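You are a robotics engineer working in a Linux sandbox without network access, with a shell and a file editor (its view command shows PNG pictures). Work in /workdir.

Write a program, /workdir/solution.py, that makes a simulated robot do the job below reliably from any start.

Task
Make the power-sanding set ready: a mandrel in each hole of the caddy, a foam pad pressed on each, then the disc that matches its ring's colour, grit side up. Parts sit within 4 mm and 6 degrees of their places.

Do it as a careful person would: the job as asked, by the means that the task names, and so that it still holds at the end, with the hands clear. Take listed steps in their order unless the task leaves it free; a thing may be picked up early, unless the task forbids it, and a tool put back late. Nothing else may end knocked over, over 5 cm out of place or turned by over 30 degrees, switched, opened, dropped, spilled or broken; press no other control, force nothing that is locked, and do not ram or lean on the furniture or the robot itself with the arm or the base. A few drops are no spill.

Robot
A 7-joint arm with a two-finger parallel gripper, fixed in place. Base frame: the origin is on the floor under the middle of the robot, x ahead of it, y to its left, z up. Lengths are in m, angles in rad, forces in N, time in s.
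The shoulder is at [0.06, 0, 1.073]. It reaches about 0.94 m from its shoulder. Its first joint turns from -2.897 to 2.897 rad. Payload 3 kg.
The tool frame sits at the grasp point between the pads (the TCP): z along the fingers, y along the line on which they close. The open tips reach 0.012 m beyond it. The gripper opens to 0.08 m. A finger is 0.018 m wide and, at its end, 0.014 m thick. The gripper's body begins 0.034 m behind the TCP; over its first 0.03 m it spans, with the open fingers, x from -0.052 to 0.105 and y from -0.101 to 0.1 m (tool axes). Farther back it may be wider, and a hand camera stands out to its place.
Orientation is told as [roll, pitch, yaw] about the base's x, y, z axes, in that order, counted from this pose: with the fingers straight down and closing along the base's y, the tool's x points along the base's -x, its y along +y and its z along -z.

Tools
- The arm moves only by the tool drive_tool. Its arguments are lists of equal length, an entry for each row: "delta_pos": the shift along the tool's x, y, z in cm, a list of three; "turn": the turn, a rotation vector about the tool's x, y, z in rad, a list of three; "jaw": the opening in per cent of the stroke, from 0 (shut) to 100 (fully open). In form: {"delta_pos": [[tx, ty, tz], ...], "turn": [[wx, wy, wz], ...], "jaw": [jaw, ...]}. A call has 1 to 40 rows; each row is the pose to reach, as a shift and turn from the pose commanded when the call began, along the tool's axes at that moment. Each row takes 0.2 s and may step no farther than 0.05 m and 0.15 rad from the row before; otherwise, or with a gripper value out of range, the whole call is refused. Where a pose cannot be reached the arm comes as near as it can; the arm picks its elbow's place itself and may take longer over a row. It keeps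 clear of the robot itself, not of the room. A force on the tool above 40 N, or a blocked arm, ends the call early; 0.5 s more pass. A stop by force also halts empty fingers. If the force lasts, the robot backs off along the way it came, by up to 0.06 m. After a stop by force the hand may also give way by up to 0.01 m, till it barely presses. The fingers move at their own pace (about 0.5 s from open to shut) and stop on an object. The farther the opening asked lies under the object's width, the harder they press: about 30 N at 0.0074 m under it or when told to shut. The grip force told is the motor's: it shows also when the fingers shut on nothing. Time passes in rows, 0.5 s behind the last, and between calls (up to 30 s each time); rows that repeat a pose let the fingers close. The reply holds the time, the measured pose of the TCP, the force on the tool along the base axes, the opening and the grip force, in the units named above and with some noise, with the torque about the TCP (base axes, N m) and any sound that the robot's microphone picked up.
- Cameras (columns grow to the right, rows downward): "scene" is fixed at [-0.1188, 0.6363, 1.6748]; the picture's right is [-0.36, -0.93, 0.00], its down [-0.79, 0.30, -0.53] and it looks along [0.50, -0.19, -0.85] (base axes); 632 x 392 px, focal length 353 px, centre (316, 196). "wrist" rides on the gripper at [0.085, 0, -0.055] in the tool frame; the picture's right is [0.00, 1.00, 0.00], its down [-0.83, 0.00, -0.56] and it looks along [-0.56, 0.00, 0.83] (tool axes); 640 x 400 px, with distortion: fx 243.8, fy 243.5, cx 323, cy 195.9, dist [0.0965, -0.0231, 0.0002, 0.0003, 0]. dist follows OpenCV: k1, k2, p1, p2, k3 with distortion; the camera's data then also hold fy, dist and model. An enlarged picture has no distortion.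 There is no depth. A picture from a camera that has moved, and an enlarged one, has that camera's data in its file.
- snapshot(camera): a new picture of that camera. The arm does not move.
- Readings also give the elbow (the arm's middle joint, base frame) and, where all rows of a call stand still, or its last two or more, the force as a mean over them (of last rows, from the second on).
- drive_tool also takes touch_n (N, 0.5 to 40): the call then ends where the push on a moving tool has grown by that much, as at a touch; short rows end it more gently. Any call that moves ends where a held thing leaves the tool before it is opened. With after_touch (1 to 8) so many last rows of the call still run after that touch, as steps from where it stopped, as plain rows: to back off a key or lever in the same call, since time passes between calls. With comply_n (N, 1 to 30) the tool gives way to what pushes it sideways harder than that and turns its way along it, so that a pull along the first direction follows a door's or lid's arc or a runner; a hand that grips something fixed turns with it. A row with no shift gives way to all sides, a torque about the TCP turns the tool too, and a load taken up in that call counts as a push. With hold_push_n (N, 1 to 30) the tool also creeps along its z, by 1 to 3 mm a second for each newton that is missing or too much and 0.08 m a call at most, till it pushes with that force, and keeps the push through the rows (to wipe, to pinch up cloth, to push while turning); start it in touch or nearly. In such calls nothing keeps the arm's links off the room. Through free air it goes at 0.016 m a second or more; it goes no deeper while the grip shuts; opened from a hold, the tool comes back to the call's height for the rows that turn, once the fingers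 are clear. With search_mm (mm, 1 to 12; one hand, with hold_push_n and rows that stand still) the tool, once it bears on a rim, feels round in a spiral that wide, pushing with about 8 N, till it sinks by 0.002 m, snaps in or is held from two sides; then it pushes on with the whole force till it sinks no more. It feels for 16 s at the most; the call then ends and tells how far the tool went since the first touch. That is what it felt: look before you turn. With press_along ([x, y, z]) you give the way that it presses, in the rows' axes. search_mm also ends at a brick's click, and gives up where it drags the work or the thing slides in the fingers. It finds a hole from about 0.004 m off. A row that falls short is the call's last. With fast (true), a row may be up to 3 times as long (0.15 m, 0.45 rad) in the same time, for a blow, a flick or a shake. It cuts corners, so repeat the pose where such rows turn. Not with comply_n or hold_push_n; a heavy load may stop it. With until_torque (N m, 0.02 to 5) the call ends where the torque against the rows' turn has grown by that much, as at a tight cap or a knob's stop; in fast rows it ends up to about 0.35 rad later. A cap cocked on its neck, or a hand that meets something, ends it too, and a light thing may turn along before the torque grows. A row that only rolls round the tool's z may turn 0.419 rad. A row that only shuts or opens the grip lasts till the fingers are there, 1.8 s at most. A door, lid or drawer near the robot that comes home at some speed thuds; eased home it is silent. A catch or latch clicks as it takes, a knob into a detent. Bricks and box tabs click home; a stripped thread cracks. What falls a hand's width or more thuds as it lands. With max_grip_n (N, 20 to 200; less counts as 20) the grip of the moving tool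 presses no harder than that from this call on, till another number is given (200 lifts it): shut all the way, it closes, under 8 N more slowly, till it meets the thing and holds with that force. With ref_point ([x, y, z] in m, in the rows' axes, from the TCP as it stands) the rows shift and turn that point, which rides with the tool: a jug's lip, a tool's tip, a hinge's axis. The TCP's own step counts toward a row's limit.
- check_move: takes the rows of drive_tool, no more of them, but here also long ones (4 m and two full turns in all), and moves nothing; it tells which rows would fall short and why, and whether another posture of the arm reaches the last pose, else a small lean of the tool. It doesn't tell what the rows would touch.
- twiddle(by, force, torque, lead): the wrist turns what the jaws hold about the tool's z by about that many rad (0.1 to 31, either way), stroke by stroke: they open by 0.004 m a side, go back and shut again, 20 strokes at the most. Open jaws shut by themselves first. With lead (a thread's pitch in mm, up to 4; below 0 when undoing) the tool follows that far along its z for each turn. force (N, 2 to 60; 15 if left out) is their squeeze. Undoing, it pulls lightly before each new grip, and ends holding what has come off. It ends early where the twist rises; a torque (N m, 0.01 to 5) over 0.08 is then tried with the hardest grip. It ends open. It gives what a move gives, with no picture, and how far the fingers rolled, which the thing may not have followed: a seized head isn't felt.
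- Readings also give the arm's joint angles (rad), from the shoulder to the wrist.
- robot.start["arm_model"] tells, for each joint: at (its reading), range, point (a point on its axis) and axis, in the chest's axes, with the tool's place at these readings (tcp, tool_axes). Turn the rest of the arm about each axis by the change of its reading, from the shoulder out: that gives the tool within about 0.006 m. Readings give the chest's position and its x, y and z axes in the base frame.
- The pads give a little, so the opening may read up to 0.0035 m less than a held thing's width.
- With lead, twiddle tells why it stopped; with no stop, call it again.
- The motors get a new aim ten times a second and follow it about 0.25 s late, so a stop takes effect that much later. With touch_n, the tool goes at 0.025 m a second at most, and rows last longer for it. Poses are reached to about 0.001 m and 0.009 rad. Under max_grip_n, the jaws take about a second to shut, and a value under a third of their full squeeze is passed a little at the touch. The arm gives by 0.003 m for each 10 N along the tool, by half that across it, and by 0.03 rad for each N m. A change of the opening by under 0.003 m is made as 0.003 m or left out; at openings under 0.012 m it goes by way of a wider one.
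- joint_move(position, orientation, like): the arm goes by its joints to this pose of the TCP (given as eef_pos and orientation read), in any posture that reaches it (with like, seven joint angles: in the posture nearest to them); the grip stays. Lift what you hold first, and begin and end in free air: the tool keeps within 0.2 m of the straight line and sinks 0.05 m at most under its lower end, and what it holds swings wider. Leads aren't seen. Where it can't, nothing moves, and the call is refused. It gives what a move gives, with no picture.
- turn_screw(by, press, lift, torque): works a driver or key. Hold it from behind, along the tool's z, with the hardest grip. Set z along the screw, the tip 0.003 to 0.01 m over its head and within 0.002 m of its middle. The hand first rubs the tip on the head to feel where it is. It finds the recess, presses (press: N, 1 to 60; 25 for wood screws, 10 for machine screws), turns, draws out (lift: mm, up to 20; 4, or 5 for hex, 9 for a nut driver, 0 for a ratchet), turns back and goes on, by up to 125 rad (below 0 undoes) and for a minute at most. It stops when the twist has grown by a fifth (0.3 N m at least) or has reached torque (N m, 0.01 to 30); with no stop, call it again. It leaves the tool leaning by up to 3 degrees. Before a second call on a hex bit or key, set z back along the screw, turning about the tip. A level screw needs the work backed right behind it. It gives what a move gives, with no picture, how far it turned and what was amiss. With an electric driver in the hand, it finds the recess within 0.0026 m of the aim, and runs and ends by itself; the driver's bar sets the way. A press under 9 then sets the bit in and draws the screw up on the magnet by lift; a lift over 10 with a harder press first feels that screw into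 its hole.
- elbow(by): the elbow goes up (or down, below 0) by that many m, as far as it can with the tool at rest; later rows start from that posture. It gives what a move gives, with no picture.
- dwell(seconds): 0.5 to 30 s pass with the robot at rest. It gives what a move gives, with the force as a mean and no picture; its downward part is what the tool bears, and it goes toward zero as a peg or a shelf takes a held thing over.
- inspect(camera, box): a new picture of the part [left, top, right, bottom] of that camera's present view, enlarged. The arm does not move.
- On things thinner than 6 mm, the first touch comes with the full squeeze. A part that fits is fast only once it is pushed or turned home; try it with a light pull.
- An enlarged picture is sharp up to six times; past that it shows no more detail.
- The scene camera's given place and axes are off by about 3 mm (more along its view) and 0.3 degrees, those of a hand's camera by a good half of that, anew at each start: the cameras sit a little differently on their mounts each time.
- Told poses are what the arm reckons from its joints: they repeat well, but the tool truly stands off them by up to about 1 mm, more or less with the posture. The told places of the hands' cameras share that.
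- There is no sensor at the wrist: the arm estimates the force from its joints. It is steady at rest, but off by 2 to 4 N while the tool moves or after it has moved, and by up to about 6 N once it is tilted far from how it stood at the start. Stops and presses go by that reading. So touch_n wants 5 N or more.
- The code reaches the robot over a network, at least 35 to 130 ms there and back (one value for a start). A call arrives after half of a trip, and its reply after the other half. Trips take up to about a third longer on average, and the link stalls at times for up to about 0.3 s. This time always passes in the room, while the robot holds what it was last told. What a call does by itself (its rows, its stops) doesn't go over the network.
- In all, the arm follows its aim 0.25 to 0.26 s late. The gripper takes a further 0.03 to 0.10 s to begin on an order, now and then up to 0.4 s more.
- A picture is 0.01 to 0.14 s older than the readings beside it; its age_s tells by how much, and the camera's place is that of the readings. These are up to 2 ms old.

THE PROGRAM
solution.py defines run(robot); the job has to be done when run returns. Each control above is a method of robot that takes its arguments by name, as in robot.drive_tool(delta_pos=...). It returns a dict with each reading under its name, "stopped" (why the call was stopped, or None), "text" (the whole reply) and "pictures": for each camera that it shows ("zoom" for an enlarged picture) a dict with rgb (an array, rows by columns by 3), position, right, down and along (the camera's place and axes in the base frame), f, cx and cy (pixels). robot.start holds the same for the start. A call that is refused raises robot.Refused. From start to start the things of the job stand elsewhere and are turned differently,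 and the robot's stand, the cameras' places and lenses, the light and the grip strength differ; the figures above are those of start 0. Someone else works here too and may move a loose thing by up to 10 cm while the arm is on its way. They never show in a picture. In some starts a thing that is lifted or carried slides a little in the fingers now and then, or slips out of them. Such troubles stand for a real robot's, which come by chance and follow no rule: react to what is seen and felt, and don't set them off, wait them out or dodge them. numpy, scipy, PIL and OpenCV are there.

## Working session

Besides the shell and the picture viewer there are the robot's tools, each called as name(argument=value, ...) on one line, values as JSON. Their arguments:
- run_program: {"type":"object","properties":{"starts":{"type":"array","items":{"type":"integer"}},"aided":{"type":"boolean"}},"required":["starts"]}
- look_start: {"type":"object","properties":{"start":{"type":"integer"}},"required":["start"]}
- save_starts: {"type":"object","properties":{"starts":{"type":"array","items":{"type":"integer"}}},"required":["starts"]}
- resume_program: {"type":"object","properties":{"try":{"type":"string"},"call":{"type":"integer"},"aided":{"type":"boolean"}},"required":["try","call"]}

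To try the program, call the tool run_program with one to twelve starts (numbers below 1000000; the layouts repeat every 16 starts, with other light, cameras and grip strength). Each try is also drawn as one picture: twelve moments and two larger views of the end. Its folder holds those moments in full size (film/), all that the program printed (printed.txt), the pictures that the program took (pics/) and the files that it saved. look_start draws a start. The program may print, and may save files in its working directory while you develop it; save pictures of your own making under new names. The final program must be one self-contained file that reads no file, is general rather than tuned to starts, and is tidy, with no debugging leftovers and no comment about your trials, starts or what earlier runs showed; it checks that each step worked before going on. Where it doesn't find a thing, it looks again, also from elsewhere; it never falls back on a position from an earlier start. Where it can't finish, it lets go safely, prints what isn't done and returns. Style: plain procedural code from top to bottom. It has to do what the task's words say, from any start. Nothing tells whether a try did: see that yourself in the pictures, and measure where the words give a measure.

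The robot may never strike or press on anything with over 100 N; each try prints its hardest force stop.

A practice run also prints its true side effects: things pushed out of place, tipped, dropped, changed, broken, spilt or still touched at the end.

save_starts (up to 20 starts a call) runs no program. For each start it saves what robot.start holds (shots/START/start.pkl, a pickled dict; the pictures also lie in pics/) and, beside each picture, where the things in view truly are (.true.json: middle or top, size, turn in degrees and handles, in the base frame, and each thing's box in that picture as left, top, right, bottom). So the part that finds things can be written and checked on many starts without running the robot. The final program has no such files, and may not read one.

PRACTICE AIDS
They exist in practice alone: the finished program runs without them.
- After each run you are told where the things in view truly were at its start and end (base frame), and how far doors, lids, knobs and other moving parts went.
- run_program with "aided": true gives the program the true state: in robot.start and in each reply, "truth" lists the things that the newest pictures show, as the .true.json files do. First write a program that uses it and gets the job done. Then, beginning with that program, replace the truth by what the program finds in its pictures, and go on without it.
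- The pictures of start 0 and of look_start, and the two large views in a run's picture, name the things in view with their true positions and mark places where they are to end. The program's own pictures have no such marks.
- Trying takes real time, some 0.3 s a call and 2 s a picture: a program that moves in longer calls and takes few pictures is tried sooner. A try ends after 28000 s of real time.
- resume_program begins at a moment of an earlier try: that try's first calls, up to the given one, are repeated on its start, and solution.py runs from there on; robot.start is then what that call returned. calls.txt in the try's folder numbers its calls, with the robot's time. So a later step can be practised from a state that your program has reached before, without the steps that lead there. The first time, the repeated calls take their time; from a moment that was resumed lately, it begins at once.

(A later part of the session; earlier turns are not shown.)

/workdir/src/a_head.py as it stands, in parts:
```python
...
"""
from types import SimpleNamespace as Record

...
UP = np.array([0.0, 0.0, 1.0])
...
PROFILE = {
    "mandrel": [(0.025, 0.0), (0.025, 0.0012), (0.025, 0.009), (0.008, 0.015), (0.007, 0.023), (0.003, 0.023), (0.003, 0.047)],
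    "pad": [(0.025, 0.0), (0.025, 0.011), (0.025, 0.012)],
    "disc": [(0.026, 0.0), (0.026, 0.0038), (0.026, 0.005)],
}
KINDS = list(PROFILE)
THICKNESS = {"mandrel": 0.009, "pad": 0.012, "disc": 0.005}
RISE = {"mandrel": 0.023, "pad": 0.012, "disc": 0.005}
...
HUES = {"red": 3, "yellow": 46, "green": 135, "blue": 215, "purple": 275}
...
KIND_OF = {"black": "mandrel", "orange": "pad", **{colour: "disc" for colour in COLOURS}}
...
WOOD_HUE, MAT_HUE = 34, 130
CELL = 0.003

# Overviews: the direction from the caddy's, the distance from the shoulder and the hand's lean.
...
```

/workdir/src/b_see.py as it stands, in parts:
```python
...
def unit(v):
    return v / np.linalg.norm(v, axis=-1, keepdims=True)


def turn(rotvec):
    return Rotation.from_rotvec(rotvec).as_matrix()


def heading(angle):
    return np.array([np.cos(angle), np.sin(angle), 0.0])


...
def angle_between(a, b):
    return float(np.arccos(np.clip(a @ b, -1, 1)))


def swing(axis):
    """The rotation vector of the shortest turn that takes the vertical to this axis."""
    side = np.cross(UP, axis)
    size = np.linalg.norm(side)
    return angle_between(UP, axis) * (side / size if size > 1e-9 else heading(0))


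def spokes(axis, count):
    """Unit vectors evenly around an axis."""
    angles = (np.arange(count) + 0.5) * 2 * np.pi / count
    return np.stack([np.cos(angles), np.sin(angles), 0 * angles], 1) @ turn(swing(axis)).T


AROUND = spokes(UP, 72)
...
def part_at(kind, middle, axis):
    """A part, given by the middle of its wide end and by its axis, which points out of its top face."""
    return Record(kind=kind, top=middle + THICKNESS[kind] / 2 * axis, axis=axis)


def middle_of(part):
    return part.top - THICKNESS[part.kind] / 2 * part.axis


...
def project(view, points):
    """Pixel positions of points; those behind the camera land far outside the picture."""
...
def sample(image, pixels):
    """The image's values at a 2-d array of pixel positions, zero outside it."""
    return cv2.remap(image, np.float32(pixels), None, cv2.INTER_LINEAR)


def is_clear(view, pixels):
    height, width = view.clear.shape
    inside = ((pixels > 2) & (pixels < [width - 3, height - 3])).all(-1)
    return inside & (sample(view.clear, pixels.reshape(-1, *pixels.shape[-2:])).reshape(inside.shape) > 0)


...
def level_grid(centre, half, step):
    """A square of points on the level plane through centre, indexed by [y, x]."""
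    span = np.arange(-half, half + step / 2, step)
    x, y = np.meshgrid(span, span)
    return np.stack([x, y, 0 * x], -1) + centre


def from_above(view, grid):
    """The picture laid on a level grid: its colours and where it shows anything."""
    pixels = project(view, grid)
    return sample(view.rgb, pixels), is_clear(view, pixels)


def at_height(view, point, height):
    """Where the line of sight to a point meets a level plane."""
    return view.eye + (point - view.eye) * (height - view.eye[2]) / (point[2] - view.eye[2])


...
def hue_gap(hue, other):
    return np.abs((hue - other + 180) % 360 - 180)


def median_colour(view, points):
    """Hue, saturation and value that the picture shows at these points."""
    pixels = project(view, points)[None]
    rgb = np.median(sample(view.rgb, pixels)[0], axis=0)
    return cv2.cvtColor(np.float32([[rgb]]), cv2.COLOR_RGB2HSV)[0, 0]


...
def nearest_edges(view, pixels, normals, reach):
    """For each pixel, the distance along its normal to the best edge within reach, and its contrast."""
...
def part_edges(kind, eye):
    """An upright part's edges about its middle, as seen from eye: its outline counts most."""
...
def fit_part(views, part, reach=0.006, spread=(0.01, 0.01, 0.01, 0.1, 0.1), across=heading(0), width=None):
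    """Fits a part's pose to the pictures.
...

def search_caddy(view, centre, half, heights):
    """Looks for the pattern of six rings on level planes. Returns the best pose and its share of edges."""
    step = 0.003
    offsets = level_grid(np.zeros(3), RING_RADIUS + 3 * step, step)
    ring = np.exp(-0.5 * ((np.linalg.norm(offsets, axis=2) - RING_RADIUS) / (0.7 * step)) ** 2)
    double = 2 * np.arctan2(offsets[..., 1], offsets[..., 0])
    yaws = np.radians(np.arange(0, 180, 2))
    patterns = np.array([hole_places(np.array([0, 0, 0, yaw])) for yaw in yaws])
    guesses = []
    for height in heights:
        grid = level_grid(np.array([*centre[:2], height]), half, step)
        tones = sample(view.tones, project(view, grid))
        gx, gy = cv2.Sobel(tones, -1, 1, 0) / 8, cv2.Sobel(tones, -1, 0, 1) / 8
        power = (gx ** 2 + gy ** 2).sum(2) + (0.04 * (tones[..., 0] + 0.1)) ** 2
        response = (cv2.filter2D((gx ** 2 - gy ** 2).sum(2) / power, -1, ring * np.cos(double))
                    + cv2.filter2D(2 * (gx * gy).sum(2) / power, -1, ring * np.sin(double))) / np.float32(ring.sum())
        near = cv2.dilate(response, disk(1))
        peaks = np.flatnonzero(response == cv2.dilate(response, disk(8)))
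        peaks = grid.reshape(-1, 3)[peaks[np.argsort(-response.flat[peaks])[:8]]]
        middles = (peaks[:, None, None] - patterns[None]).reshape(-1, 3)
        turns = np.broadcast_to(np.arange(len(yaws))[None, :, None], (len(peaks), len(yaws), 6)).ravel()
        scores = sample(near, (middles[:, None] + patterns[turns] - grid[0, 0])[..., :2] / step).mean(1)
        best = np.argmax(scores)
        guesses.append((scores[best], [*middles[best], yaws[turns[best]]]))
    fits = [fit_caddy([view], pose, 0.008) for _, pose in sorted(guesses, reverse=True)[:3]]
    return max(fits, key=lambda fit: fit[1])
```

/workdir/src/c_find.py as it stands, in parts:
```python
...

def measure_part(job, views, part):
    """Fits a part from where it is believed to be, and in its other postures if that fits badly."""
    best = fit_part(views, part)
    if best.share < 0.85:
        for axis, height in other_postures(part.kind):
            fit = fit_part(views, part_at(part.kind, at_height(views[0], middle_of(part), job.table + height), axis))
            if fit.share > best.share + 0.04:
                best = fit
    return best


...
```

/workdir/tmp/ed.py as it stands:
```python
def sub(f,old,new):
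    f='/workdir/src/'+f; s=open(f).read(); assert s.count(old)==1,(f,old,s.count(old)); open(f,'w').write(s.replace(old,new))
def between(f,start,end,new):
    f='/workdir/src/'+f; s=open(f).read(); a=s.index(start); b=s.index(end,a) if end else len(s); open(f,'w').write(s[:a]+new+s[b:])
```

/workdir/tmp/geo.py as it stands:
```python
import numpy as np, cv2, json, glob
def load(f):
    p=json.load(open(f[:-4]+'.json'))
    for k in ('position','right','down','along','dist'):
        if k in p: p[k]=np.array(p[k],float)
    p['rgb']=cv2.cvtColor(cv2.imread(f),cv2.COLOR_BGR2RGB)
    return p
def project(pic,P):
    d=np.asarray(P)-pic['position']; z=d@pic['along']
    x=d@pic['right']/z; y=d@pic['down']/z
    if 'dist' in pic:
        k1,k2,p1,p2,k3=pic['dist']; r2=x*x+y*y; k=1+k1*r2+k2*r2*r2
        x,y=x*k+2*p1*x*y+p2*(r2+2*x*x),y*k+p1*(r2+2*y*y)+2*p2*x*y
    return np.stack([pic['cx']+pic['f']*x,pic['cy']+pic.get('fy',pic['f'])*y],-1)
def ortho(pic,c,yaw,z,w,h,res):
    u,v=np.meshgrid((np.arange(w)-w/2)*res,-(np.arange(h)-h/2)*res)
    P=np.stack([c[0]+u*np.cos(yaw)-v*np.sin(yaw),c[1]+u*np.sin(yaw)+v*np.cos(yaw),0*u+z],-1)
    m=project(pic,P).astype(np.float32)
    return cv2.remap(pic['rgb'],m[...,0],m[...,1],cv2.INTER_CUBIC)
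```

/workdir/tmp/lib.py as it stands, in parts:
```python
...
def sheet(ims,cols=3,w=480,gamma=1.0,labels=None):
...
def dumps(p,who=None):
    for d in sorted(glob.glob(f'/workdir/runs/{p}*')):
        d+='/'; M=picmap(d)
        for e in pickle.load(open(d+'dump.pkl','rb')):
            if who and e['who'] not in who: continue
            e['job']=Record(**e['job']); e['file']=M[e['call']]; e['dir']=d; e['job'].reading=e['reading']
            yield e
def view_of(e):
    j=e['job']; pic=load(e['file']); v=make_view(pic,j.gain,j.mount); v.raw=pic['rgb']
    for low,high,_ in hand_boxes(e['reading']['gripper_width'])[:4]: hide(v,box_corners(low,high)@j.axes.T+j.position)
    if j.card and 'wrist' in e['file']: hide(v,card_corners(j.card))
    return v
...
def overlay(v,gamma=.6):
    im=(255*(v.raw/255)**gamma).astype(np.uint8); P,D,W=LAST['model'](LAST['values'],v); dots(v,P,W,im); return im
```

View /workdir/tmp/a.png

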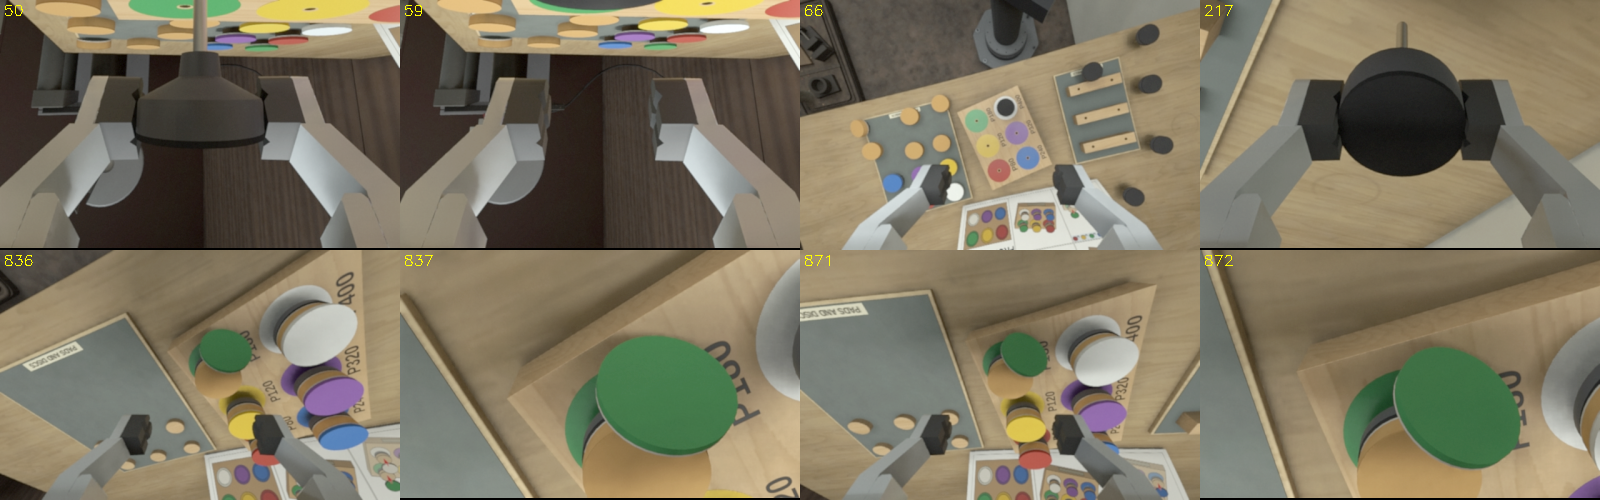

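```bash
cd /workdir/tmp && cat > acc.py <<'E'
import re,sys,glob,numpy as np
np.set_printoptions(precision=2,suppress=True)
for run in sys.argv[1:]:
    D={}
    for f in sorted(glob.glob(f'/workdir/runs/{run}*/log.txt')):
        kind=None; first=False
        for l in open(f):
            m=re.search(r'plan_grasp (\w+)',l)
            if m: kind=m[1]; first=True
            m=re.search(r'is_seated\s+(\w+) hole (\d) share (\S+) off (\[.*?\]) tilt (\S+)',l)
            if m and first and float(m[3])>.6:
                first=False; o=eval(m[4]); D.setdefault(kind,[]).append([np.hypot(*o[:2]),abs(o[2]),float(m[5])])
    for k,v in D.items(): print(run,k,len(v),'xy/z/tilt p50',np.percentile(v,50,axis=0),'p90',np.percentile(v,90,axis=0),'max',np.max(v,axis=0))
E
python3 acc.py 024 026; grep -h "measure_held\|measure_seat\|lower_flat\|is_seated" ../runs/026_start5/log.txt | sed -n '31,58p' | sed 's/   */ /g; s/measure_//' | cut -c1-135
```

```text
024 mandrel 48 xy/z/tilt p50 [0.51 0.25 0.3 ] p90 [0.84 0.5  0.4 ] max [1.06 0.9  1.3 ]
024 pad 48 xy/z/tilt p50 [0.72 0.2  0.2 ] p90 [1.21 0.4  0.36] max [2.02 0.6  0.7 ]
024 disc 48 xy/z/tilt p50 [1.03 0.3  0.8 ] p90 [1.44 0.53 1.1 ] max [2.91 1.   3.6 ]
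026 mandrel 47 xy/z/tilt p50 [0.4 0.2 0.3] p90 [0.72 0.5  0.7 ] max [0.81 0.8  1.3 ]
026 pad 43 xy/z/tilt p50 [0.82 0.1  0.2 ] p90 [1.64 0.3  0.3 ] max [1.94 0.7  0.6 ]
026 disc 41 xy/z/tilt p50 [1.14 0.3  0.8 ] p90 [1.89 0.5  1.1 ] max [2.42 0.6  1.3 ]
[223] held True MULTI share 0.74 top [-2.3, 0.9, 4.4] axis [-18.6, -0.8] w 40.6 f 4 
[227] seat hole 2 [0.5, -0.0, 0.7]
[229] held True MULTI share 0.82 top [-1.1, 0.6, 3.9] axis [-17.6, -1.1] w 40.6 f 5 
[231] held True share 0.92 top [-0.7, 0.4, 4.0] axis [-17.4, -1.3] w 40.6 f 5 
[233] lower_flat off [-0.1, 0.1, -0.2]
[236] is_seated True hole 2 share 0.96 off [0.2, -0.5, -0.0] tilt 0.2 
[245] is_seated True hole 2 share 0.97 off [0.6, -0.3, -0.1] tilt 0.2 
[260] held True MULTI share 0.95 top [-3.7, -0.1, 1.3] axis [-0.3, -0.0] w 40.3 f 5 ERR [0.3, -0.9, -1.6] truetilt 0
[264] seat hole 5 [0.3, 0.0, -0.2]
[265] held True share 0.97 top [-3.7, -0.0, 1.6] axis [-0.3, -0.1] w 40.3 f 5 ERR [0.2, -0.7, -1.1] truetilt 0
[267] held True share 0.99 top [-3.5, -0.0, 1.5] axis [-0.3, -0.1] w 40.3 f 5 ERR [0.4, -0.5, -0.8] truetilt 0
[269] lower_flat off [0.2, 0.7, 0.3]
[272] is_seated True hole 5 share 0.93 off [0.8, 1.1, -0.1] tilt 0.1 ERR [0.0, -0.4, -1.3] truetilt 0
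[281] is_seated True hole 5 share 0.94 off [0.8, 1.1, 0.1] tilt 0.2 ERR [0.0, -0.4, -1.1] truetilt 0
[295] held True share 0.95 top [-0.9, -0.3, 4.5] axis [-10.7, 0.3] w 40.3 f 5 ERR [-0.7, -1.2, -2.2] truetilt 13
[299] seat hole 1 [0.9, -0.2, 0.8]
[300] held True share 0.93 top [-1.0, -0.3, 4.5] axis [-10.7, 0.5] w 40.3 f 5 ERR [1.4, -0.2, -0.2] truetilt 2
[302] held True share 0.94 top [-1.0, -0.3, 4.5] axis [-10.7, 0.7] w 40.3 f 5 ERR [0.7, -0.6, -1.2] truetilt 1
[304] lower_flat off [0.4, 0.5, -0.8]
[307] is_seated True hole 1 share 0.98 off [1.6, 0.6, 0.7] tilt 0.3 ERR [0.6, -0.2, -0.6] truetilt 0
[316] is_seated True hole 1 share 0.94 off [2.1, 1.1, 0.6] tilt 0.0 ERR [1.1, 0.3, -0.7] truetilt 0
[331] held True MULTI share 0.97 top [2.3, 0.2, 2.3] axis [-0.4, -0.0] w 40.3 f 4 ERR [-0.2, -0.5, -1.0] truetilt 0
[335] seat hole 4 [0.4, -0.0, 0.1]
[336] held True share 0.97 top [2.8, -0.0, 2.5] axis [-0.3, -0.0] w 40.3 f 5 ERR [0.0, -0.4, -1.2] truetilt 0
[338] held True share 0.99 top [3.1, -0.0, 2.3] axis [-0.5, -0.0] w 40.3 f 5 ERR [0.6, -0.4, -1.0] truetilt 0
[340] lower_flat off [-0.2, 0.6, 0.2]
[343] is_seated True hole 4 share 0.97 off [0.9, 1.0, 0.4] tilt 0.2 ERR [0.9, -0.3, -0.8] truetilt 0
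[352] is_seated True hole 4 share 0.96 off [1.1, 1.3, 0.9] tilt 0.2 ERR [1.0, 0.1, -0.4] truetilt 0
```

```bash
cd /workdir/tmp && python3 - <<'E'
from ed import *
sub('a_head.py','from types import','from functools import lru_cache\nfrom types import')
between('b_see.py','def search_caddy','def search_caddy','''def edge_field(view, grid):
    """How the edges run at the points of a grid: their doubled angle, as two images."""
    tones = sample(view.tones, project(view, grid))
    gx, gy = cv2.Sobel(tones, -1, 1, 0) / 8, cv2.Sobel(tones, -1, 0, 1) / 8
    power = (gx ** 2 + gy ** 2).sum(2) + (0.04 * (tones[..., 0] + 0.1)) ** 2
    return np.dstack([(gx ** 2 - gy ** 2).sum(2), 2 * (gx * gy).sum(2)]) / power[..., None]


@lru_cache
def templates(kind):
    """Axes all round, and for each the edge field of a part that is seen from straight above."""
    count, half, eye = 300, 22, 0.25 * UP
    levels = 1 - (2 * np.arange(count if kind == "mandrel" else count // 2 + 8) + 1) / count
    axes = [np.sqrt(1 - z ** 2) * heading(2.4 * index) + z * UP for index, z in enumerate(levels)]
    fields = []
    for axis in axes:
        frame = turn(swing(axis))
        points, directions, weights = part_edges(kind, eye @ frame)
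        points, (dx, dy, _) = points @ frame.T, frame @ directions.T
        column, row = np.int32(points[:, :2] * eye[2] / (eye[2] - points[:, 2:]) / SEARCH_STEP + half + 0.5).clip(0, 2 * half).T
        length = np.hypot(dx, dy) + 1e-9
        field = np.zeros((2 * half + 1, 2 * half + 1, 2), np.float32)
        np.add.at(field, (row, column), np.stack([dy ** 2 - dx ** 2, -2 * dx * dy], 1) * (weights / length)[:, None])
        fields.append(cv2.GaussianBlur(field, (0, 0), 0.6) / (weights @ length + 40))
    return np.array(axes), np.array(fields)


def search_part(view, kind, point, heights):
    """The likeliest poses, in any posture, of a part that shows near a point and lies between two heights."""
    axes, fields = templates(kind)
    frame = turn(swing(unit(view.eye - point)))
    size, slack = fields.shape[1], 8
    offsets = level_grid(np.zeros(3), (size // 2 + slack) * SEARCH_STEP, SEARCH_STEP) @ frame.T
    far, near = (np.linalg.norm(at_height(view, point, min(height, view.eye[2] - 0.03)) - view.eye) for height in heights)
    guesses = []
    for distance in np.geomspace(near, far, int(np.log(far / near) / 0.08) + 2):
        grid = view.eye - distance * frame[:, 2] + offsets
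        field = edge_field(view, grid) * is_clear(view, project(view, grid))[..., None]
        windows = np.lib.stride_tricks.sliding_window_view(field, fields.shape[1:])
        scores = windows.reshape(-1, fields[0].size) @ fields.reshape(len(axes), -1).T
        middles = grid[size // 2:-(size // 2), size // 2:-(size // 2)].reshape(-1, 3)
        guesses += [(scores[:, k].max(), middles[scores[:, k].argmax()], frame @ axes[k]) for k in np.argsort(-scores.max(0))[:12]]
    chosen = []
    for _, middle, axis in sorted(guesses, key=lambda guess: -guess[0]):
        if all(angle_between(axis, other.axis) > 0.3 or np.linalg.norm(middle - middle_of(other)) > 0.025 for other in chosen):
            chosen.append(part_at(kind, middle, axis))
    return chosen[:5]


''')
between('b_see.py','        tones = sample(view.tones, project(view, grid))\n        gx','        near = cv2.dilate','''        field = edge_field(view, grid)
        response = (cv2.filter2D(field[..., 0], -1, ring * np.cos(double))
                    + cv2.filter2D(field[..., 1], -1, ring * np.sin(double))) / np.float32(ring.sum())
''')
sub('a_head.py','CELL = 0.003\n','CELL, SEARCH_STEP = 0.003, 0.002\n')
E
cat > t11.py <<'E'
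from lib import *
import re
TR={'mandrel':'sanding mandrel','pad':'foam pad','disc':'abrasive disc'}
ims=[];lab=[]
for d in sorted(glob.glob('/workdir/runs/%s*'%sys.argv[1])):
    fails={int(m[1]):(m[2],np.array(eval(m[3]))/1e3) for m in re.finditer(r'\[(\d+)\] remeasure\s+False (\w+) 1 views share \S+ at (\[.*?\])',open(d+'/log.txt').read())}
    seen=[]
    for e in dumps(os.path.basename(d),['fit_one']):
        if e['dir']!=d+'/' or e['call'] not in fails: continue
        col,top=fails[e['call']]; kind=KIND_OF[col]; j=e['job']
        if sum(np.linalg.norm(top-s)<.02 for s in seen)>1: continue
        seen.append(top)
        p=min(j.loose,key=lambda p:np.linalg.norm(p.top-top)); v=view_of(e)
        t0=time.time(); G=search_part(v,kind,middle_of(p),(j.table+.005,j.table+.085)); t1=time.time()
        F=[fit_part([v],g) for g in G]; b=max(F,key=lambda f:f.share); b=fit_part([v],b)
        c=b.top-b.axis*(.0235 if kind=='mandrel' else THICKNESS[kind]/2)
        T=min([t for t in e['truth'] if t['name']==TR[kind]],key=lambda t:np.linalg.norm(c-t['centre']),default=None)
        print(d[-4:],e['call'],col,'%.2f %.2f'%(t1-t0,time.time()-t1),np.array([f.share for f in F]),'%.2f tilt %.0f'%(b.share,np.degrees(angle_between(b.axis,UP))),T and (T['tilt'],(c-T['centre'])*1e3))
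        ims.append(overlay(v,.7)); lab.append(d[-3:]+':%d'%e['call'])
sheet(ims[:20],5,320,1,lab)
E
python3 t11.py 026
```

```text
t102 388 orange 0.10 0.07 [0.61 0.7  0.54 0.82 0.82] 0.91 tilt 1 (0, array([-0.36,  0.31, -1.44]))
t109 31 black 0.22 0.13 [1.   1.   1.   0.99 0.69] 1.00 tilt 1 (0, array([157.25, -35.57,  -0.55]))
t109 34 black 0.08 0.16 [0.48 0.48 0.37 0.45 0.19] 0.49 tilt 65 (0, array([ 82.44, -53.97,  37.35]))
t109 188 black 0.07 0.13 [1.   1.   1.   1.   0.68] 1.00 tilt 0 (0, array([-65.55, 248.69, -13.37]))
t109 233 orange 0.06 0.08 [0.96 0.61 0.63 0.9  0.89] 0.96 tilt 0 (0, array([-0.63, -0.65, -0.98]))
t110 212 orange 0.06 0.07 [0.97 0.92 0.89 0.8  0.91] 0.97 tilt 13 (13, array([-0.08,  0.64, -1.11]))
t111 30 black 0.08 0.14 [0.54 0.47 0.5  0.93 0.51] 0.94 tilt 1 (0, array([ 0.37,  0.95, -0.25]))
t111 275 orange 0.06 0.07 [0.96 0.87 0.89 0.95 0.53] 0.96 tilt 13 (13, array([ 1.07,  0.75, -0.61]))
t120 837 green 0.09 0.08 [0.59 0.41 0.3  0.47 0.62] 0.57 tilt 104 (65, array([-13.18, -34.87, -11.94]))
t120 872 green 0.05 0.08 [0.56 0.34 0.28 0.51 0.32] 0.55 tilt 75 (65, array([-15.64, -43.81,  14.43]))
art4 30 black 0.08 0.16 [0.26 0.25 0.33 0.28 0.23] 0.27 tilt 72 (0, array([76.31, 23.3 , 62.45]))
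art4 217 black 0.08 0.17 [0.4  0.44 0.44 0.63 0.47] 0.62 tilt 79 (60, array([ 0.17, -4.82,  5.9 ]))
art4 220 black 0.08 0.15 [0.29 0.27 0.26 0.28 0.22] 0.40 tilt 71 (60, array([-66.99, -27.66,  31.6 ]))
art4 730 black 0.08 0.15 [0.51 0.69 0.24 0.31 0.35] 0.68 tilt 59 (60, array([ 1.04, -0.62, -0.04]))
art5 392 orange 0.06 0.08 [0.55 0.54 0.41 0.56 0.54] 0.56 tilt 87 (0, array([ 54.69, -23.21, -49.85]))
```

View /workdir/tmp/a.png

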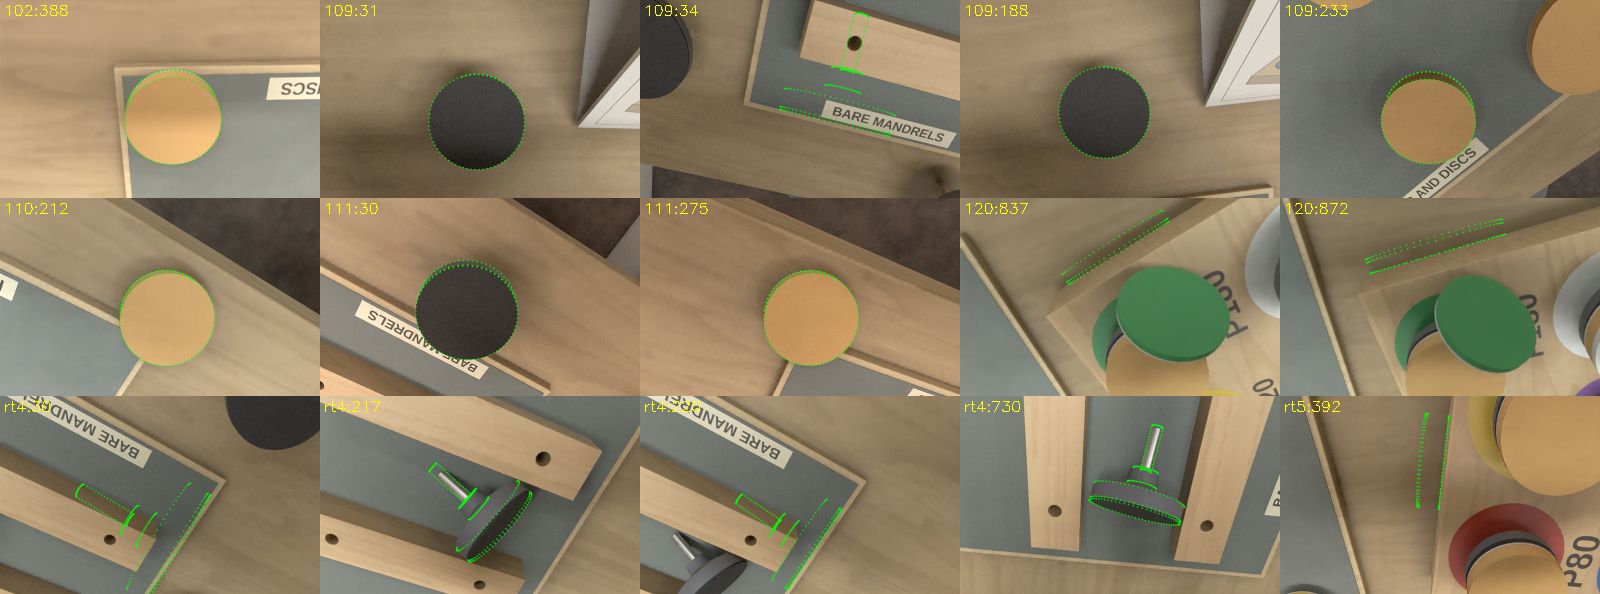

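```bash
cd /workdir/tmp && python3 - <<'E'
from lib import *
ims=[]
for e in dumps('026_start4',['fit_one']):
    if e['call'] not in (730,217): continue
    j=e['job']; v=view_of(e); T=[t for t in e['truth'] if t['name']=='sanding mandrel' and t['tilt']>30][0]
    best=None
    for s in spokes(UP,24):
        a=turn(np.radians(60)*s)@UP; f=fit_part([v],Record(kind='mandrel',top=T['centre']+.0235*a,axis=a))
        if best is None or f.share>best.share: best=f
    f=fit_part([v],best); print(f.share,np.degrees(angle_between(f.axis,UP)),(f.top-.0235*f.axis-T['centre'])*1e3,v.raw.shape)
    im=overlay(v,.5); c=np.int32(project(v,f.top-.02*f.axis)); r=int(.036*v.focal[0]/np.linalg.norm(v.eye-f.top))
    raw=(255*(v.raw/255)**.5).astype(np.uint8)
    ims+=[x[max(0,c[1]-r):c[1]+r,c[0]-r:c[0]+r].copy() for x in (raw,im)]
sheet(ims,4,400)
E
```

```text
0.7155807492456339 59.67483346489705 [ 0.42 -1.37  1.32] (397, 640, 3)
0.6860887239038413 58.97290675628791 [ 1.02 -0.61 -0.1 ] (397, 640, 3)
```

View /workdir/tmp/a.png

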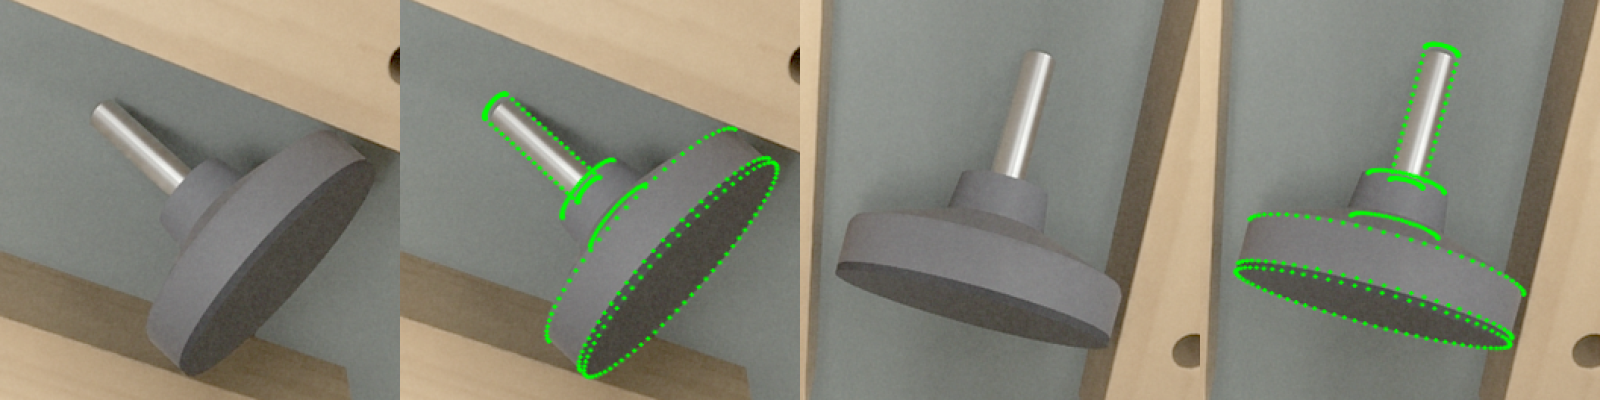

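```bash
cd /workdir/tmp && python3 - <<'E'
from ed import *
between('b_see.py','def part_edges','def fit_part','''@lru_cache
def flanks(kind):
    """Radius and depth of points along the steep stretches of a part's profile, two millimetres apart."""
    profile = np.array(PROFILE[kind])
    return np.vstack([np.linspace(upper, lower, int((lower - upper)[1] / 0.002) + 2)[1:-1]
                      for upper, lower in zip(profile, profile[1:]) if (lower - upper)[1] > abs(lower - upper)[0]])


def part_edges(kind, eye):
    """An upright part's edges about its middle, as seen from eye: its outline counts most."""
    half = THICKNESS[kind] / 2
    profile = np.array([(0.0, 0.0), *PROFILE[kind], (0.0, PROFILE[kind][-1][1])])
    radius, depth = profile[1:-1].T[..., None]
    circles = radius[..., None] * AROUND + (half - depth)[..., None] * UP
    outward, upward = ((eye - circles) * AROUND).sum(2), (eye - circles)[..., 2]
    out, down = np.diff(profile, axis=0).T[..., None]
    facing = np.int32(down[:-1] * outward + out[:-1] * upward > 0) + (down[1:] * outward + out[1:] * upward > 0)
    side = np.cross(UP, unit(eye)) + 1e-9
    lines = np.vstack([sign * flanks(kind)[:, :1] * unit(side) + (half - flanks(kind)[:, 1:]) * UP for sign in (-1, 1)])

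    points = np.vstack([*circles, lines])
    directions = np.vstack([*[np.cross(UP, AROUND)] * len(circles), [UP] * len(lines)])
    weights = np.append(np.choose(facing, [0.0, 1.0, 0.3]) * radius / radius[0], [side @ side] * len(lines))
    under = -half - points[:, 2]
    crossing = points + (eye - points) * (under / np.maximum(eye[2] - points[:, 2], 1e-6))[:, None]
    weights[(under > 0.001) & (np.linalg.norm(crossing[:, :2], axis=1) < radius[0] + 0.001)] = 0
    return points, directions, weights


''')
E
cat > prof.py <<'E'
from lib import *
# collect views of lying mandrels, then coordinate search on the profile
S=[]
for p in ('026_start4','026_start120','026_start109'):
  for e in dumps(p,['fit_one','reach_for']):
    if 'zoom' not in e['file']: continue
    j=e['job']; v=None
    for T in e['truth']:
        if T['name']=='sanding mandrel' and T['tilt']>30:
            v=view_of(e); px=project(v,np.array(T['centre']))
            if np.linalg.norm(px-np.array(v.clear.shape[::-1])/2)>120: continue
            F=[fit_part([v],Record(kind='mandrel',top=T['centre']+.0235*a,axis=a)) for a in [turn(np.radians(T['tilt'])*s)@UP for s in spokes(UP,18)]]
            f=max(F,key=lambda f:f.share); S.append((v,f,T)); print(p,e['call'],round(f.share,2),end=' | ')
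    if len(S)>13: break
def score():
    flanks.cache_clear(); return np.mean([fit_part([v],f,.002).share for v,f,T in S])
P=PROFILE['mandrel']; x=np.array([.0012,.009,.008,.015,.007,.023,.003,.047])
def setp(x): P[:]=[(.025,0),(.025,x[0]),(.025,x[1]),(x[2],x[3]),(x[4],x[5]),(x[6],x[5]),(x[6],x[7])]
best=score(); print('\nstart',best)
for step in (.0005,.0005,.00025):
    for k in range(len(x)):
        for s in (-1,1):
            y=x.copy(); y[k]+=s*step; setp(y); sc=score()
            if sc>best+.002: best=sc; x=y
    print(best,x*1e3)
E
python3 prof.py
```

```text
026_start4 217 0.71 | 026_start4 730 0.71 | 026_start4 757 0.74 | 026_start120 30 0.75 | 026_start120 33 0.71 | 026_start120 35 0.72 | 026_start120 37 0.65 | 026_start120 244 0.69 | 026_start120 247 0.84 | 026_start120 249 0.66 | 026_start120 251 0.63 | 
start 0.708894748761558
0.7455327845958195 [ 0.7  9.   8.  15.5  7.5 23.   3.  46.5]
0.7707918201950622 [ 0.7  9.   8.  16.   7.5 23.   3.  46. ]
0.7707918201950622 [ 0.7  9.   8.  16.   7.5 23.   3.  46. ]
```

```bash
cd /workdir/tmp && cat >> lib.py <<'E'
def overlay2(v,centre,half=.036,gamma=.5,z=3):
    P,D,W=LAST['model'](LAST['values'],v); px=project(v,P); n=unit(project(v,P+1e-4*D)-px)[:,::-1]*[1,-1]
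    size=v.focal[0]/np.linalg.norm(v.eye-centre); gap,con=nearest_edges(v,px,n,max(2,.0004*size))
    ok=np.clip((con-.02)/.04,0,1)*np.clip(2-np.abs(gap)/max(.8,.0002*size),0,1)
    im=cv2.resize((255*(v.raw/255)**gamma).astype(np.uint8),None,fx=z,fy=z,interpolation=cv2.INTER_CUBIC)
    for p,w,o in zip(px,W,ok):
        if w>0: cv2.circle(im,tuple(np.int32(np.clip(p*z+(z-1)/2,-999,9000))),2 if w>.5 else 1,(0,255,0) if o>.5 else (255,0,0),-1)
    c=np.int32(project(v,centre)*z); r=int(half*size*z); im=cv2.copyMakeBorder(im,r,r,r,r,0)
    return im[c[1]:c[1]+2*r,c[0]:c[0]+2*r].copy()
E
python3 - <<'E'
from lib import *
ims=[]
PROFILE['mandrel'][:]=[(.025,0),(.025,.0012),(.025,.009),(.008,.016),(.0075,.023),(.003,.023),(.003,.046)]
for p,cs in (('026_start4',(730,)),('026_start120',(35,249))):
 for e in dumps(p,['fit_one','reach_for']):
    if e['call'] not in cs: continue
    j=e['job']; v=view_of(e); T=[t for t in e['truth'] if t['name']=='sanding mandrel' and t['tilt']>30 and np.linalg.norm(project(v,np.array(t['centre']))-[320,200])<150][0]
    F=[fit_part([v],Record(kind='mandrel',top=T['centre']+.0235*a,axis=a)) for a in [turn(np.radians(T['tilt'])*s)@UP for s in spokes(UP,18)]]
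    f=fit_part([v],max(F,key=lambda f:f.share)); print(f.share,np.degrees(angle_between(f.axis,UP)),(f.top-.0235*f.axis-T['centre'])*1e3,T['size'])
    ims.append(overlay2(v,f.top-.02*f.axis,.033))
sheet(ims,3,540)
E
```

```text
0.7674694314517858 59.43208410066832 [ 0.78 -0.35 -0.53] [0.05, 0.05, 0.047]
0.7495917773972031 67.87782261257543 [-0.06 -0.28  0.49] [0.05, 0.05, 0.047]
0.7138169269179325 58.48239225403451 [ 0.72 -0.3   0.17] [0.05, 0.05, 0.047]
```

View /workdir/tmp/a.png

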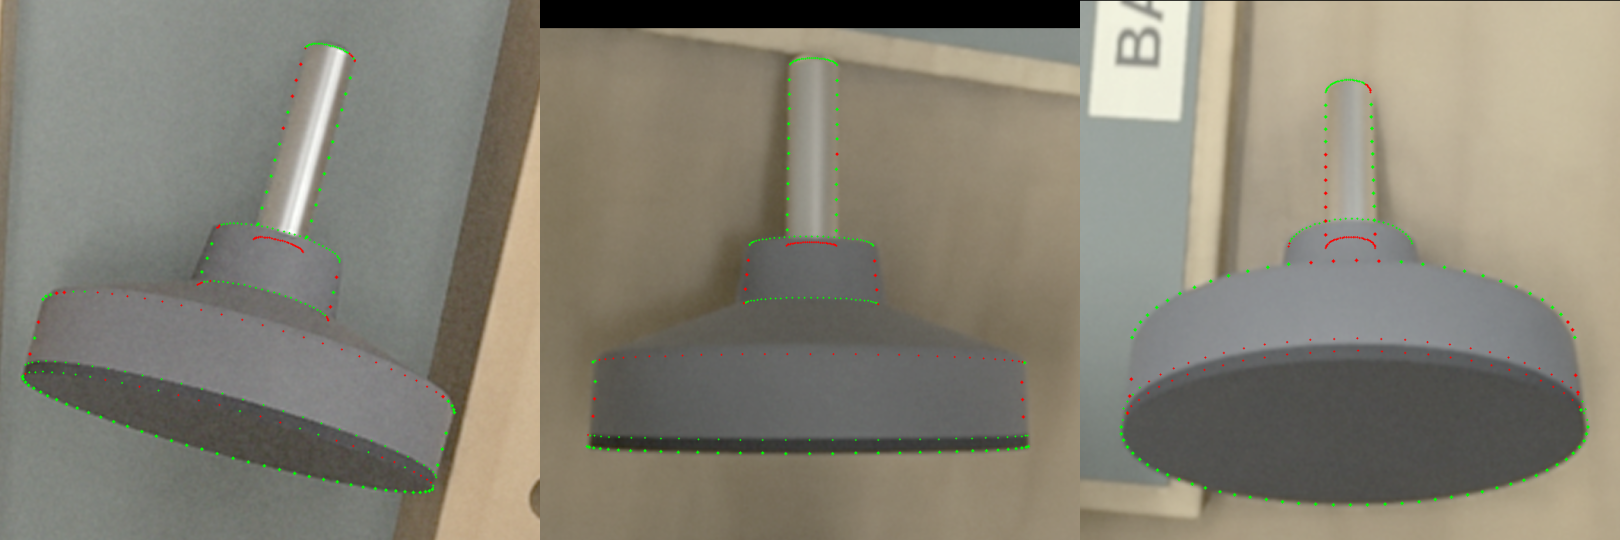

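```bash
cd /workdir/tmp && python3 - <<'E'
from ed import *
sub('b_see.py','''    side = np.cross(UP, unit(eye)) + 1e-9
''','''    facing[(facing == 1) & (out[:-1] * down[1:] < down[:-1] * out[1:])] = 0
    side = np.cross(UP, unit(eye)) + 1e-9
''')
E
sed -i 's/x=np.array(\[.0012.*/x=np.array([.0012,.010,.009,.016,.0075,.023,.003,.047])/; s/in (.0005,.0005,.00025)/in (.0004,.0002,.0002)/' prof.py && python3 prof.py | tail -4
```

```text
start 0.7334735241373735
0.8534517431171526 [ 1.6  9.6  9.4 16.   7.9 23.   3.  46.6]
0.8731223418233495 [ 1.4  9.6  9.4 16.   8.1 23.   3.  46.4]
0.8731223418233495 [ 1.4  9.6  9.4 16.   8.1 23.   3.  46.4]
```

```bash
cd /workdir/tmp && python3 - <<'E'
from ed import *
sub('a_head.py','''    "mandrel": [(0.025, 0.0), (0.025, 0.0012), (0.025, 0.009), (0.008, 0.015), (0.007, 0.023), (0.003, 0.023), (0.003, 0.047)],''',
'''    "mandrel": [(0.025, 0.0), (0.025, 0.0014), (0.025, 0.0096), (0.0094, 0.016), (0.0081, 0.023), (0.003, 0.023), (0.003, 0.0465)],''')
sub('a_head.py','"mandrel": 0.009,','"mandrel": 0.0096,')
E
python3 - <<'E'
from lib import *
TR={'pad':'foam pad','disc':'abrasive disc'}
S={'pad':[],'disc':[]}
for e in dumps('026',['reach_for']):
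    j=e['job']; v=None
    for kind in S:
        P=[p for p in j.loose if p.kind==kind and np.linalg.norm(p.top-j.position)<.04]
        if P and e['call']%5==0 and len(S[kind])<16:
            v=view_of(e); f=fit_part([v],P[0]); S[kind].append((v,f))
ims=[]
for kind in S:
    P=PROFILE[kind]; x=np.array([P[1][1],P[2][1],P[1][0],P[2][0]]); r=P[0][0]
    def setp(x): P[:]=[(r,0),(x[2],x[0]),(x[3],x[1])]
    def score(): flanks.cache_clear(); return np.mean([fit_part([v],f,.002).share for v,f in S[kind]])
    best=score(); print(kind,len(S[kind]),best)
    for step in (.0004,.0002):
        for k in range(len(x)):
            for s in (-1,1):
                y=x.copy(); y[k]+=s*step; setp(y); sc=score()
                if sc>best+.003: best=sc; x=y
        print(best,x*1e3)
    setp(x)
    for v,f in S[kind][:9:4]: f=fit_part([v],f); ims.append(overlay2(v,middle_of(f),.031,.8))
sheet([i[i.shape[0]//8:-i.shape[0]//8] for i in ims],3,480)
E
```

```text
pad 16 0.8630537148001809
0.8705725721890167 [11.  12.  25.  24.6]
0.8968721023143774 [11.  11.8 25.  24.4]
disc 16 0.9086888717867037
0.9086888717867037 [ 3.8  5.  26.  26. ]
0.9086888717867037 [ 3.8  5.  26.  26. ]
```

View /workdir/tmp/a.png

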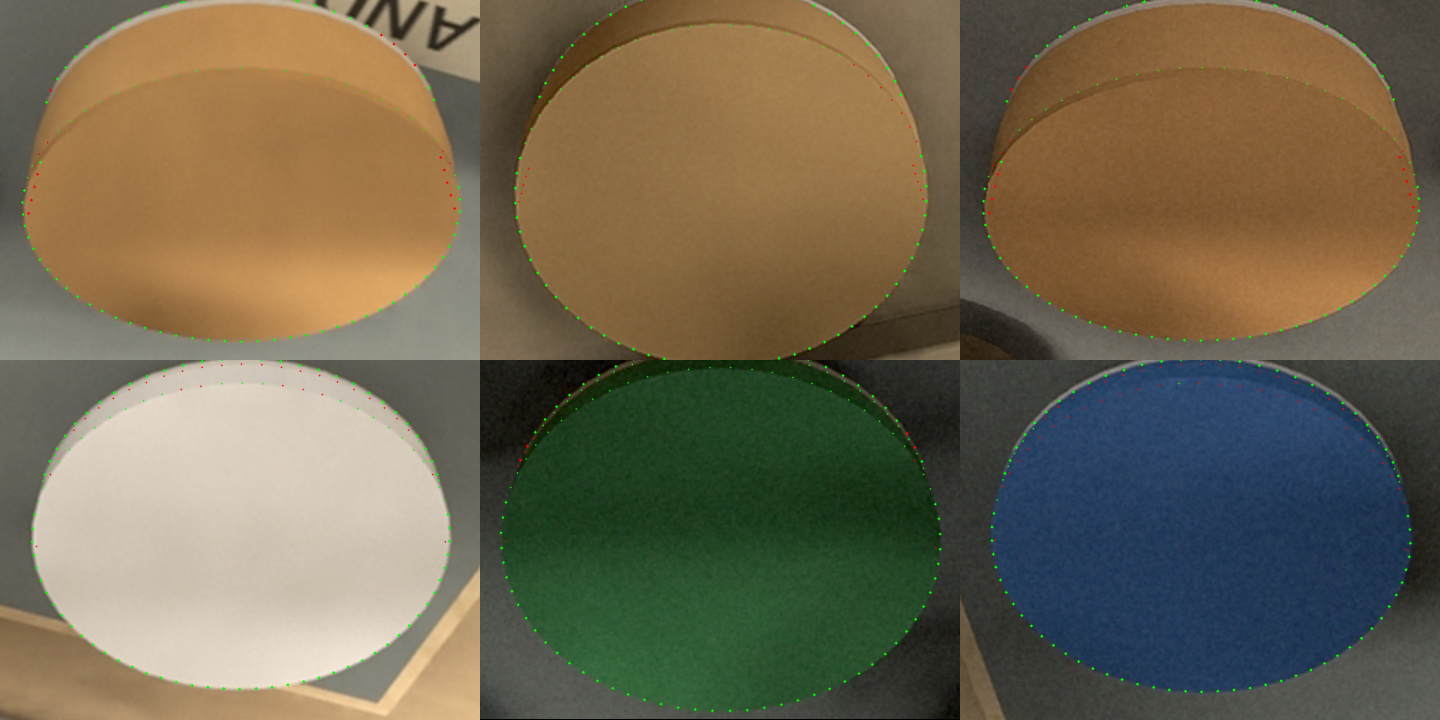

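```bash
cd /workdir/tmp && python3 - <<'E'
from ed import *
between('b_see.py','    side = np.cross(UP, unit(eye)) + 1e-9','    under = -half','''
    toward = eye * [1, 1, 0] + 1e-9
    width, level = flanks(kind).T[..., None]
    cosine = np.minimum(width / np.linalg.norm(toward), 0.99)
    sine = np.sqrt(1 - cosine ** 2)
    lines = [width * (cosine * unit(toward) + sign * sine * np.cross(UP, unit(toward))) + (half - level) * UP for sign in (-1, 1)]

    points = np.vstack([*circles, *lines])
    directions = np.vstack([*[np.cross(UP, AROUND)] * len(circles), [UP] * 2 * len(width)])
    weights = np.append(np.choose(facing, [0.0, 1.0, 0.3]) * radius / radius[0], [sine * (1 - unit(eye)[2] ** 2)] * 2)
''')
sub('a_head.py','(0.025, 0.011), (0.025, 0.012)]','(0.025, 0.011), (0.0246, 0.012)]')
sub('b_see.py','''def search_part(view, kind, point, heights):
    """The likeliest poses, in any posture, of a part that shows near a point and lies between two heights."""
    axes, fields = templates(kind)
''','''def search_part(view, colour, point, heights):
    """The likeliest poses, in any posture, of a part that shows near a point and lies between two heights."""
    kind = KIND_OF[colour]
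    axes, fields = templates(kind)
''')
sub('b_see.py','''        scores = windows.reshape(-1, fields[0].size) @ fields.reshape(len(axes), -1).T
        middles = grid[size // 2:-(size // 2), size // 2:-(size // 2)].reshape(-1, 3)
''','''        scores = windows.reshape(-1, fields[0].size) @ fields.reshape(len(axes), -1).T
        inner = np.s_[size // 2:-(size // 2), size // 2:-(size // 2)]
        coloured = cv2.blur(np.float32(has_colour(from_above(view, grid)[0], colour)), (5, 5))
        scores *= np.clip(2 * coloured[inner], 0, 1).reshape(-1, 1)
        middles = grid[inner].reshape(-1, 3)
''')
sub('b_see.py','''def median_colour(''','''def has_colour(rgb, colour):
    """Which pixels may show a part of this colour, in light or in shade."""
    hue, saturation, value = cv2.split(cv2.cvtColor(np.float32(rgb), cv2.COLOR_RGB2HSV))
    if colour == "black":
        return (value < 0.15) | ((saturation < 0.24) & (value < 0.42))
    if colour == "white":
        return (saturation < 0.24) & (value > 0.28)
    return (hue_gap(hue, HUES.get(colour, WOOD_HUE)) < 25) & (saturation > (0.42 if colour == "orange" else 0.24))


def median_colour(''')
E
sed -i 's/search_part(v,kind,/search_part(v,col,/' t11.py && python3 t11.py 026
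```

```text
t102 388 orange 0.11 0.09 [0.66 0.7  0.59 0.88 0.88] 0.88 tilt 0 (0, array([-0.42,  0.21, -1.06]))
t109 31 black 0.16 0.11 [1.   1.   0.78 0.53 0.62] 1.00 tilt 18 (0, array([152.4 , -39.26,   0.38]))
t109 34 black 0.06 0.12 [0.38 0.45 0.3  0.22 0.23] 0.51 tilt 65 (0, array([ 54.64, -59.71, -13.45]))
t109 188 black 0.05 0.11 [0.87 1.   1.   0.61 0.59] 1.00 tilt 0 (0, array([-65.59, 248.78, -13.37]))
t109 233 orange 0.05 0.09 [0.33 0.34 0.64 0.97 0.6 ] 0.97 tilt 0 (0, array([-0.4 , -0.68, -0.61]))
t110 212 orange 0.06 0.09 [0.91 0.97 0.88 0.86 0.86] 0.97 tilt 13 (13, array([-0.21,  0.54, -0.87]))
t111 30 black 0.06 0.11 [0.53 0.91 0.58 0.93 0.52] 0.92 tilt 0 (0, array([ 0.43,  0.97, -0.38]))
t111 275 orange 0.05 0.09 [0.96 0.84 0.88 0.96 0.95] 0.96 tilt 13 (13, array([ 0.95,  0.68, -0.41]))
t120 837 green 0.09 0.10 [0.41 0.3  0.28 0.37 0.31] 0.42 tilt 21 (65, array([-0.59, -9.99, 29.63]))
t120 872 green 0.04 0.10 [0.35 0.27 0.31 0.38 0.16] 0.38 tilt 13 (65, array([  2.84, -12.56,  28.81]))
art4 30 black 0.06 0.11 [0.28 0.26 0.25 0.22 0.36] 0.38 tilt 71 (0, array([77.71, 44.28, 17.73]))
art4 217 black 0.06 0.12 [0.4  0.59 0.52 0.44 0.21] 0.60 tilt 78 (60, array([ 0.3 , -3.97,  4.58]))
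art4 220 black 0.05 0.11 [0.28 0.26 0.24 0.26 0.24] 0.28 tilt 71 (60, array([-71.71, -48.36,  67.69]))
art4 730 black 0.06 0.11 [0.51 0.92 0.3  0.21 0.23] 0.91 tilt 60 (60, array([ 0.56, -0.14, -1.01]))
art5 392 orange 0.04 0.09 [0.51 0.5  0.39 0.49 0.49] 0.37 tilt 86 (0, array([ -1.76, -43.76, -21.45]))
```

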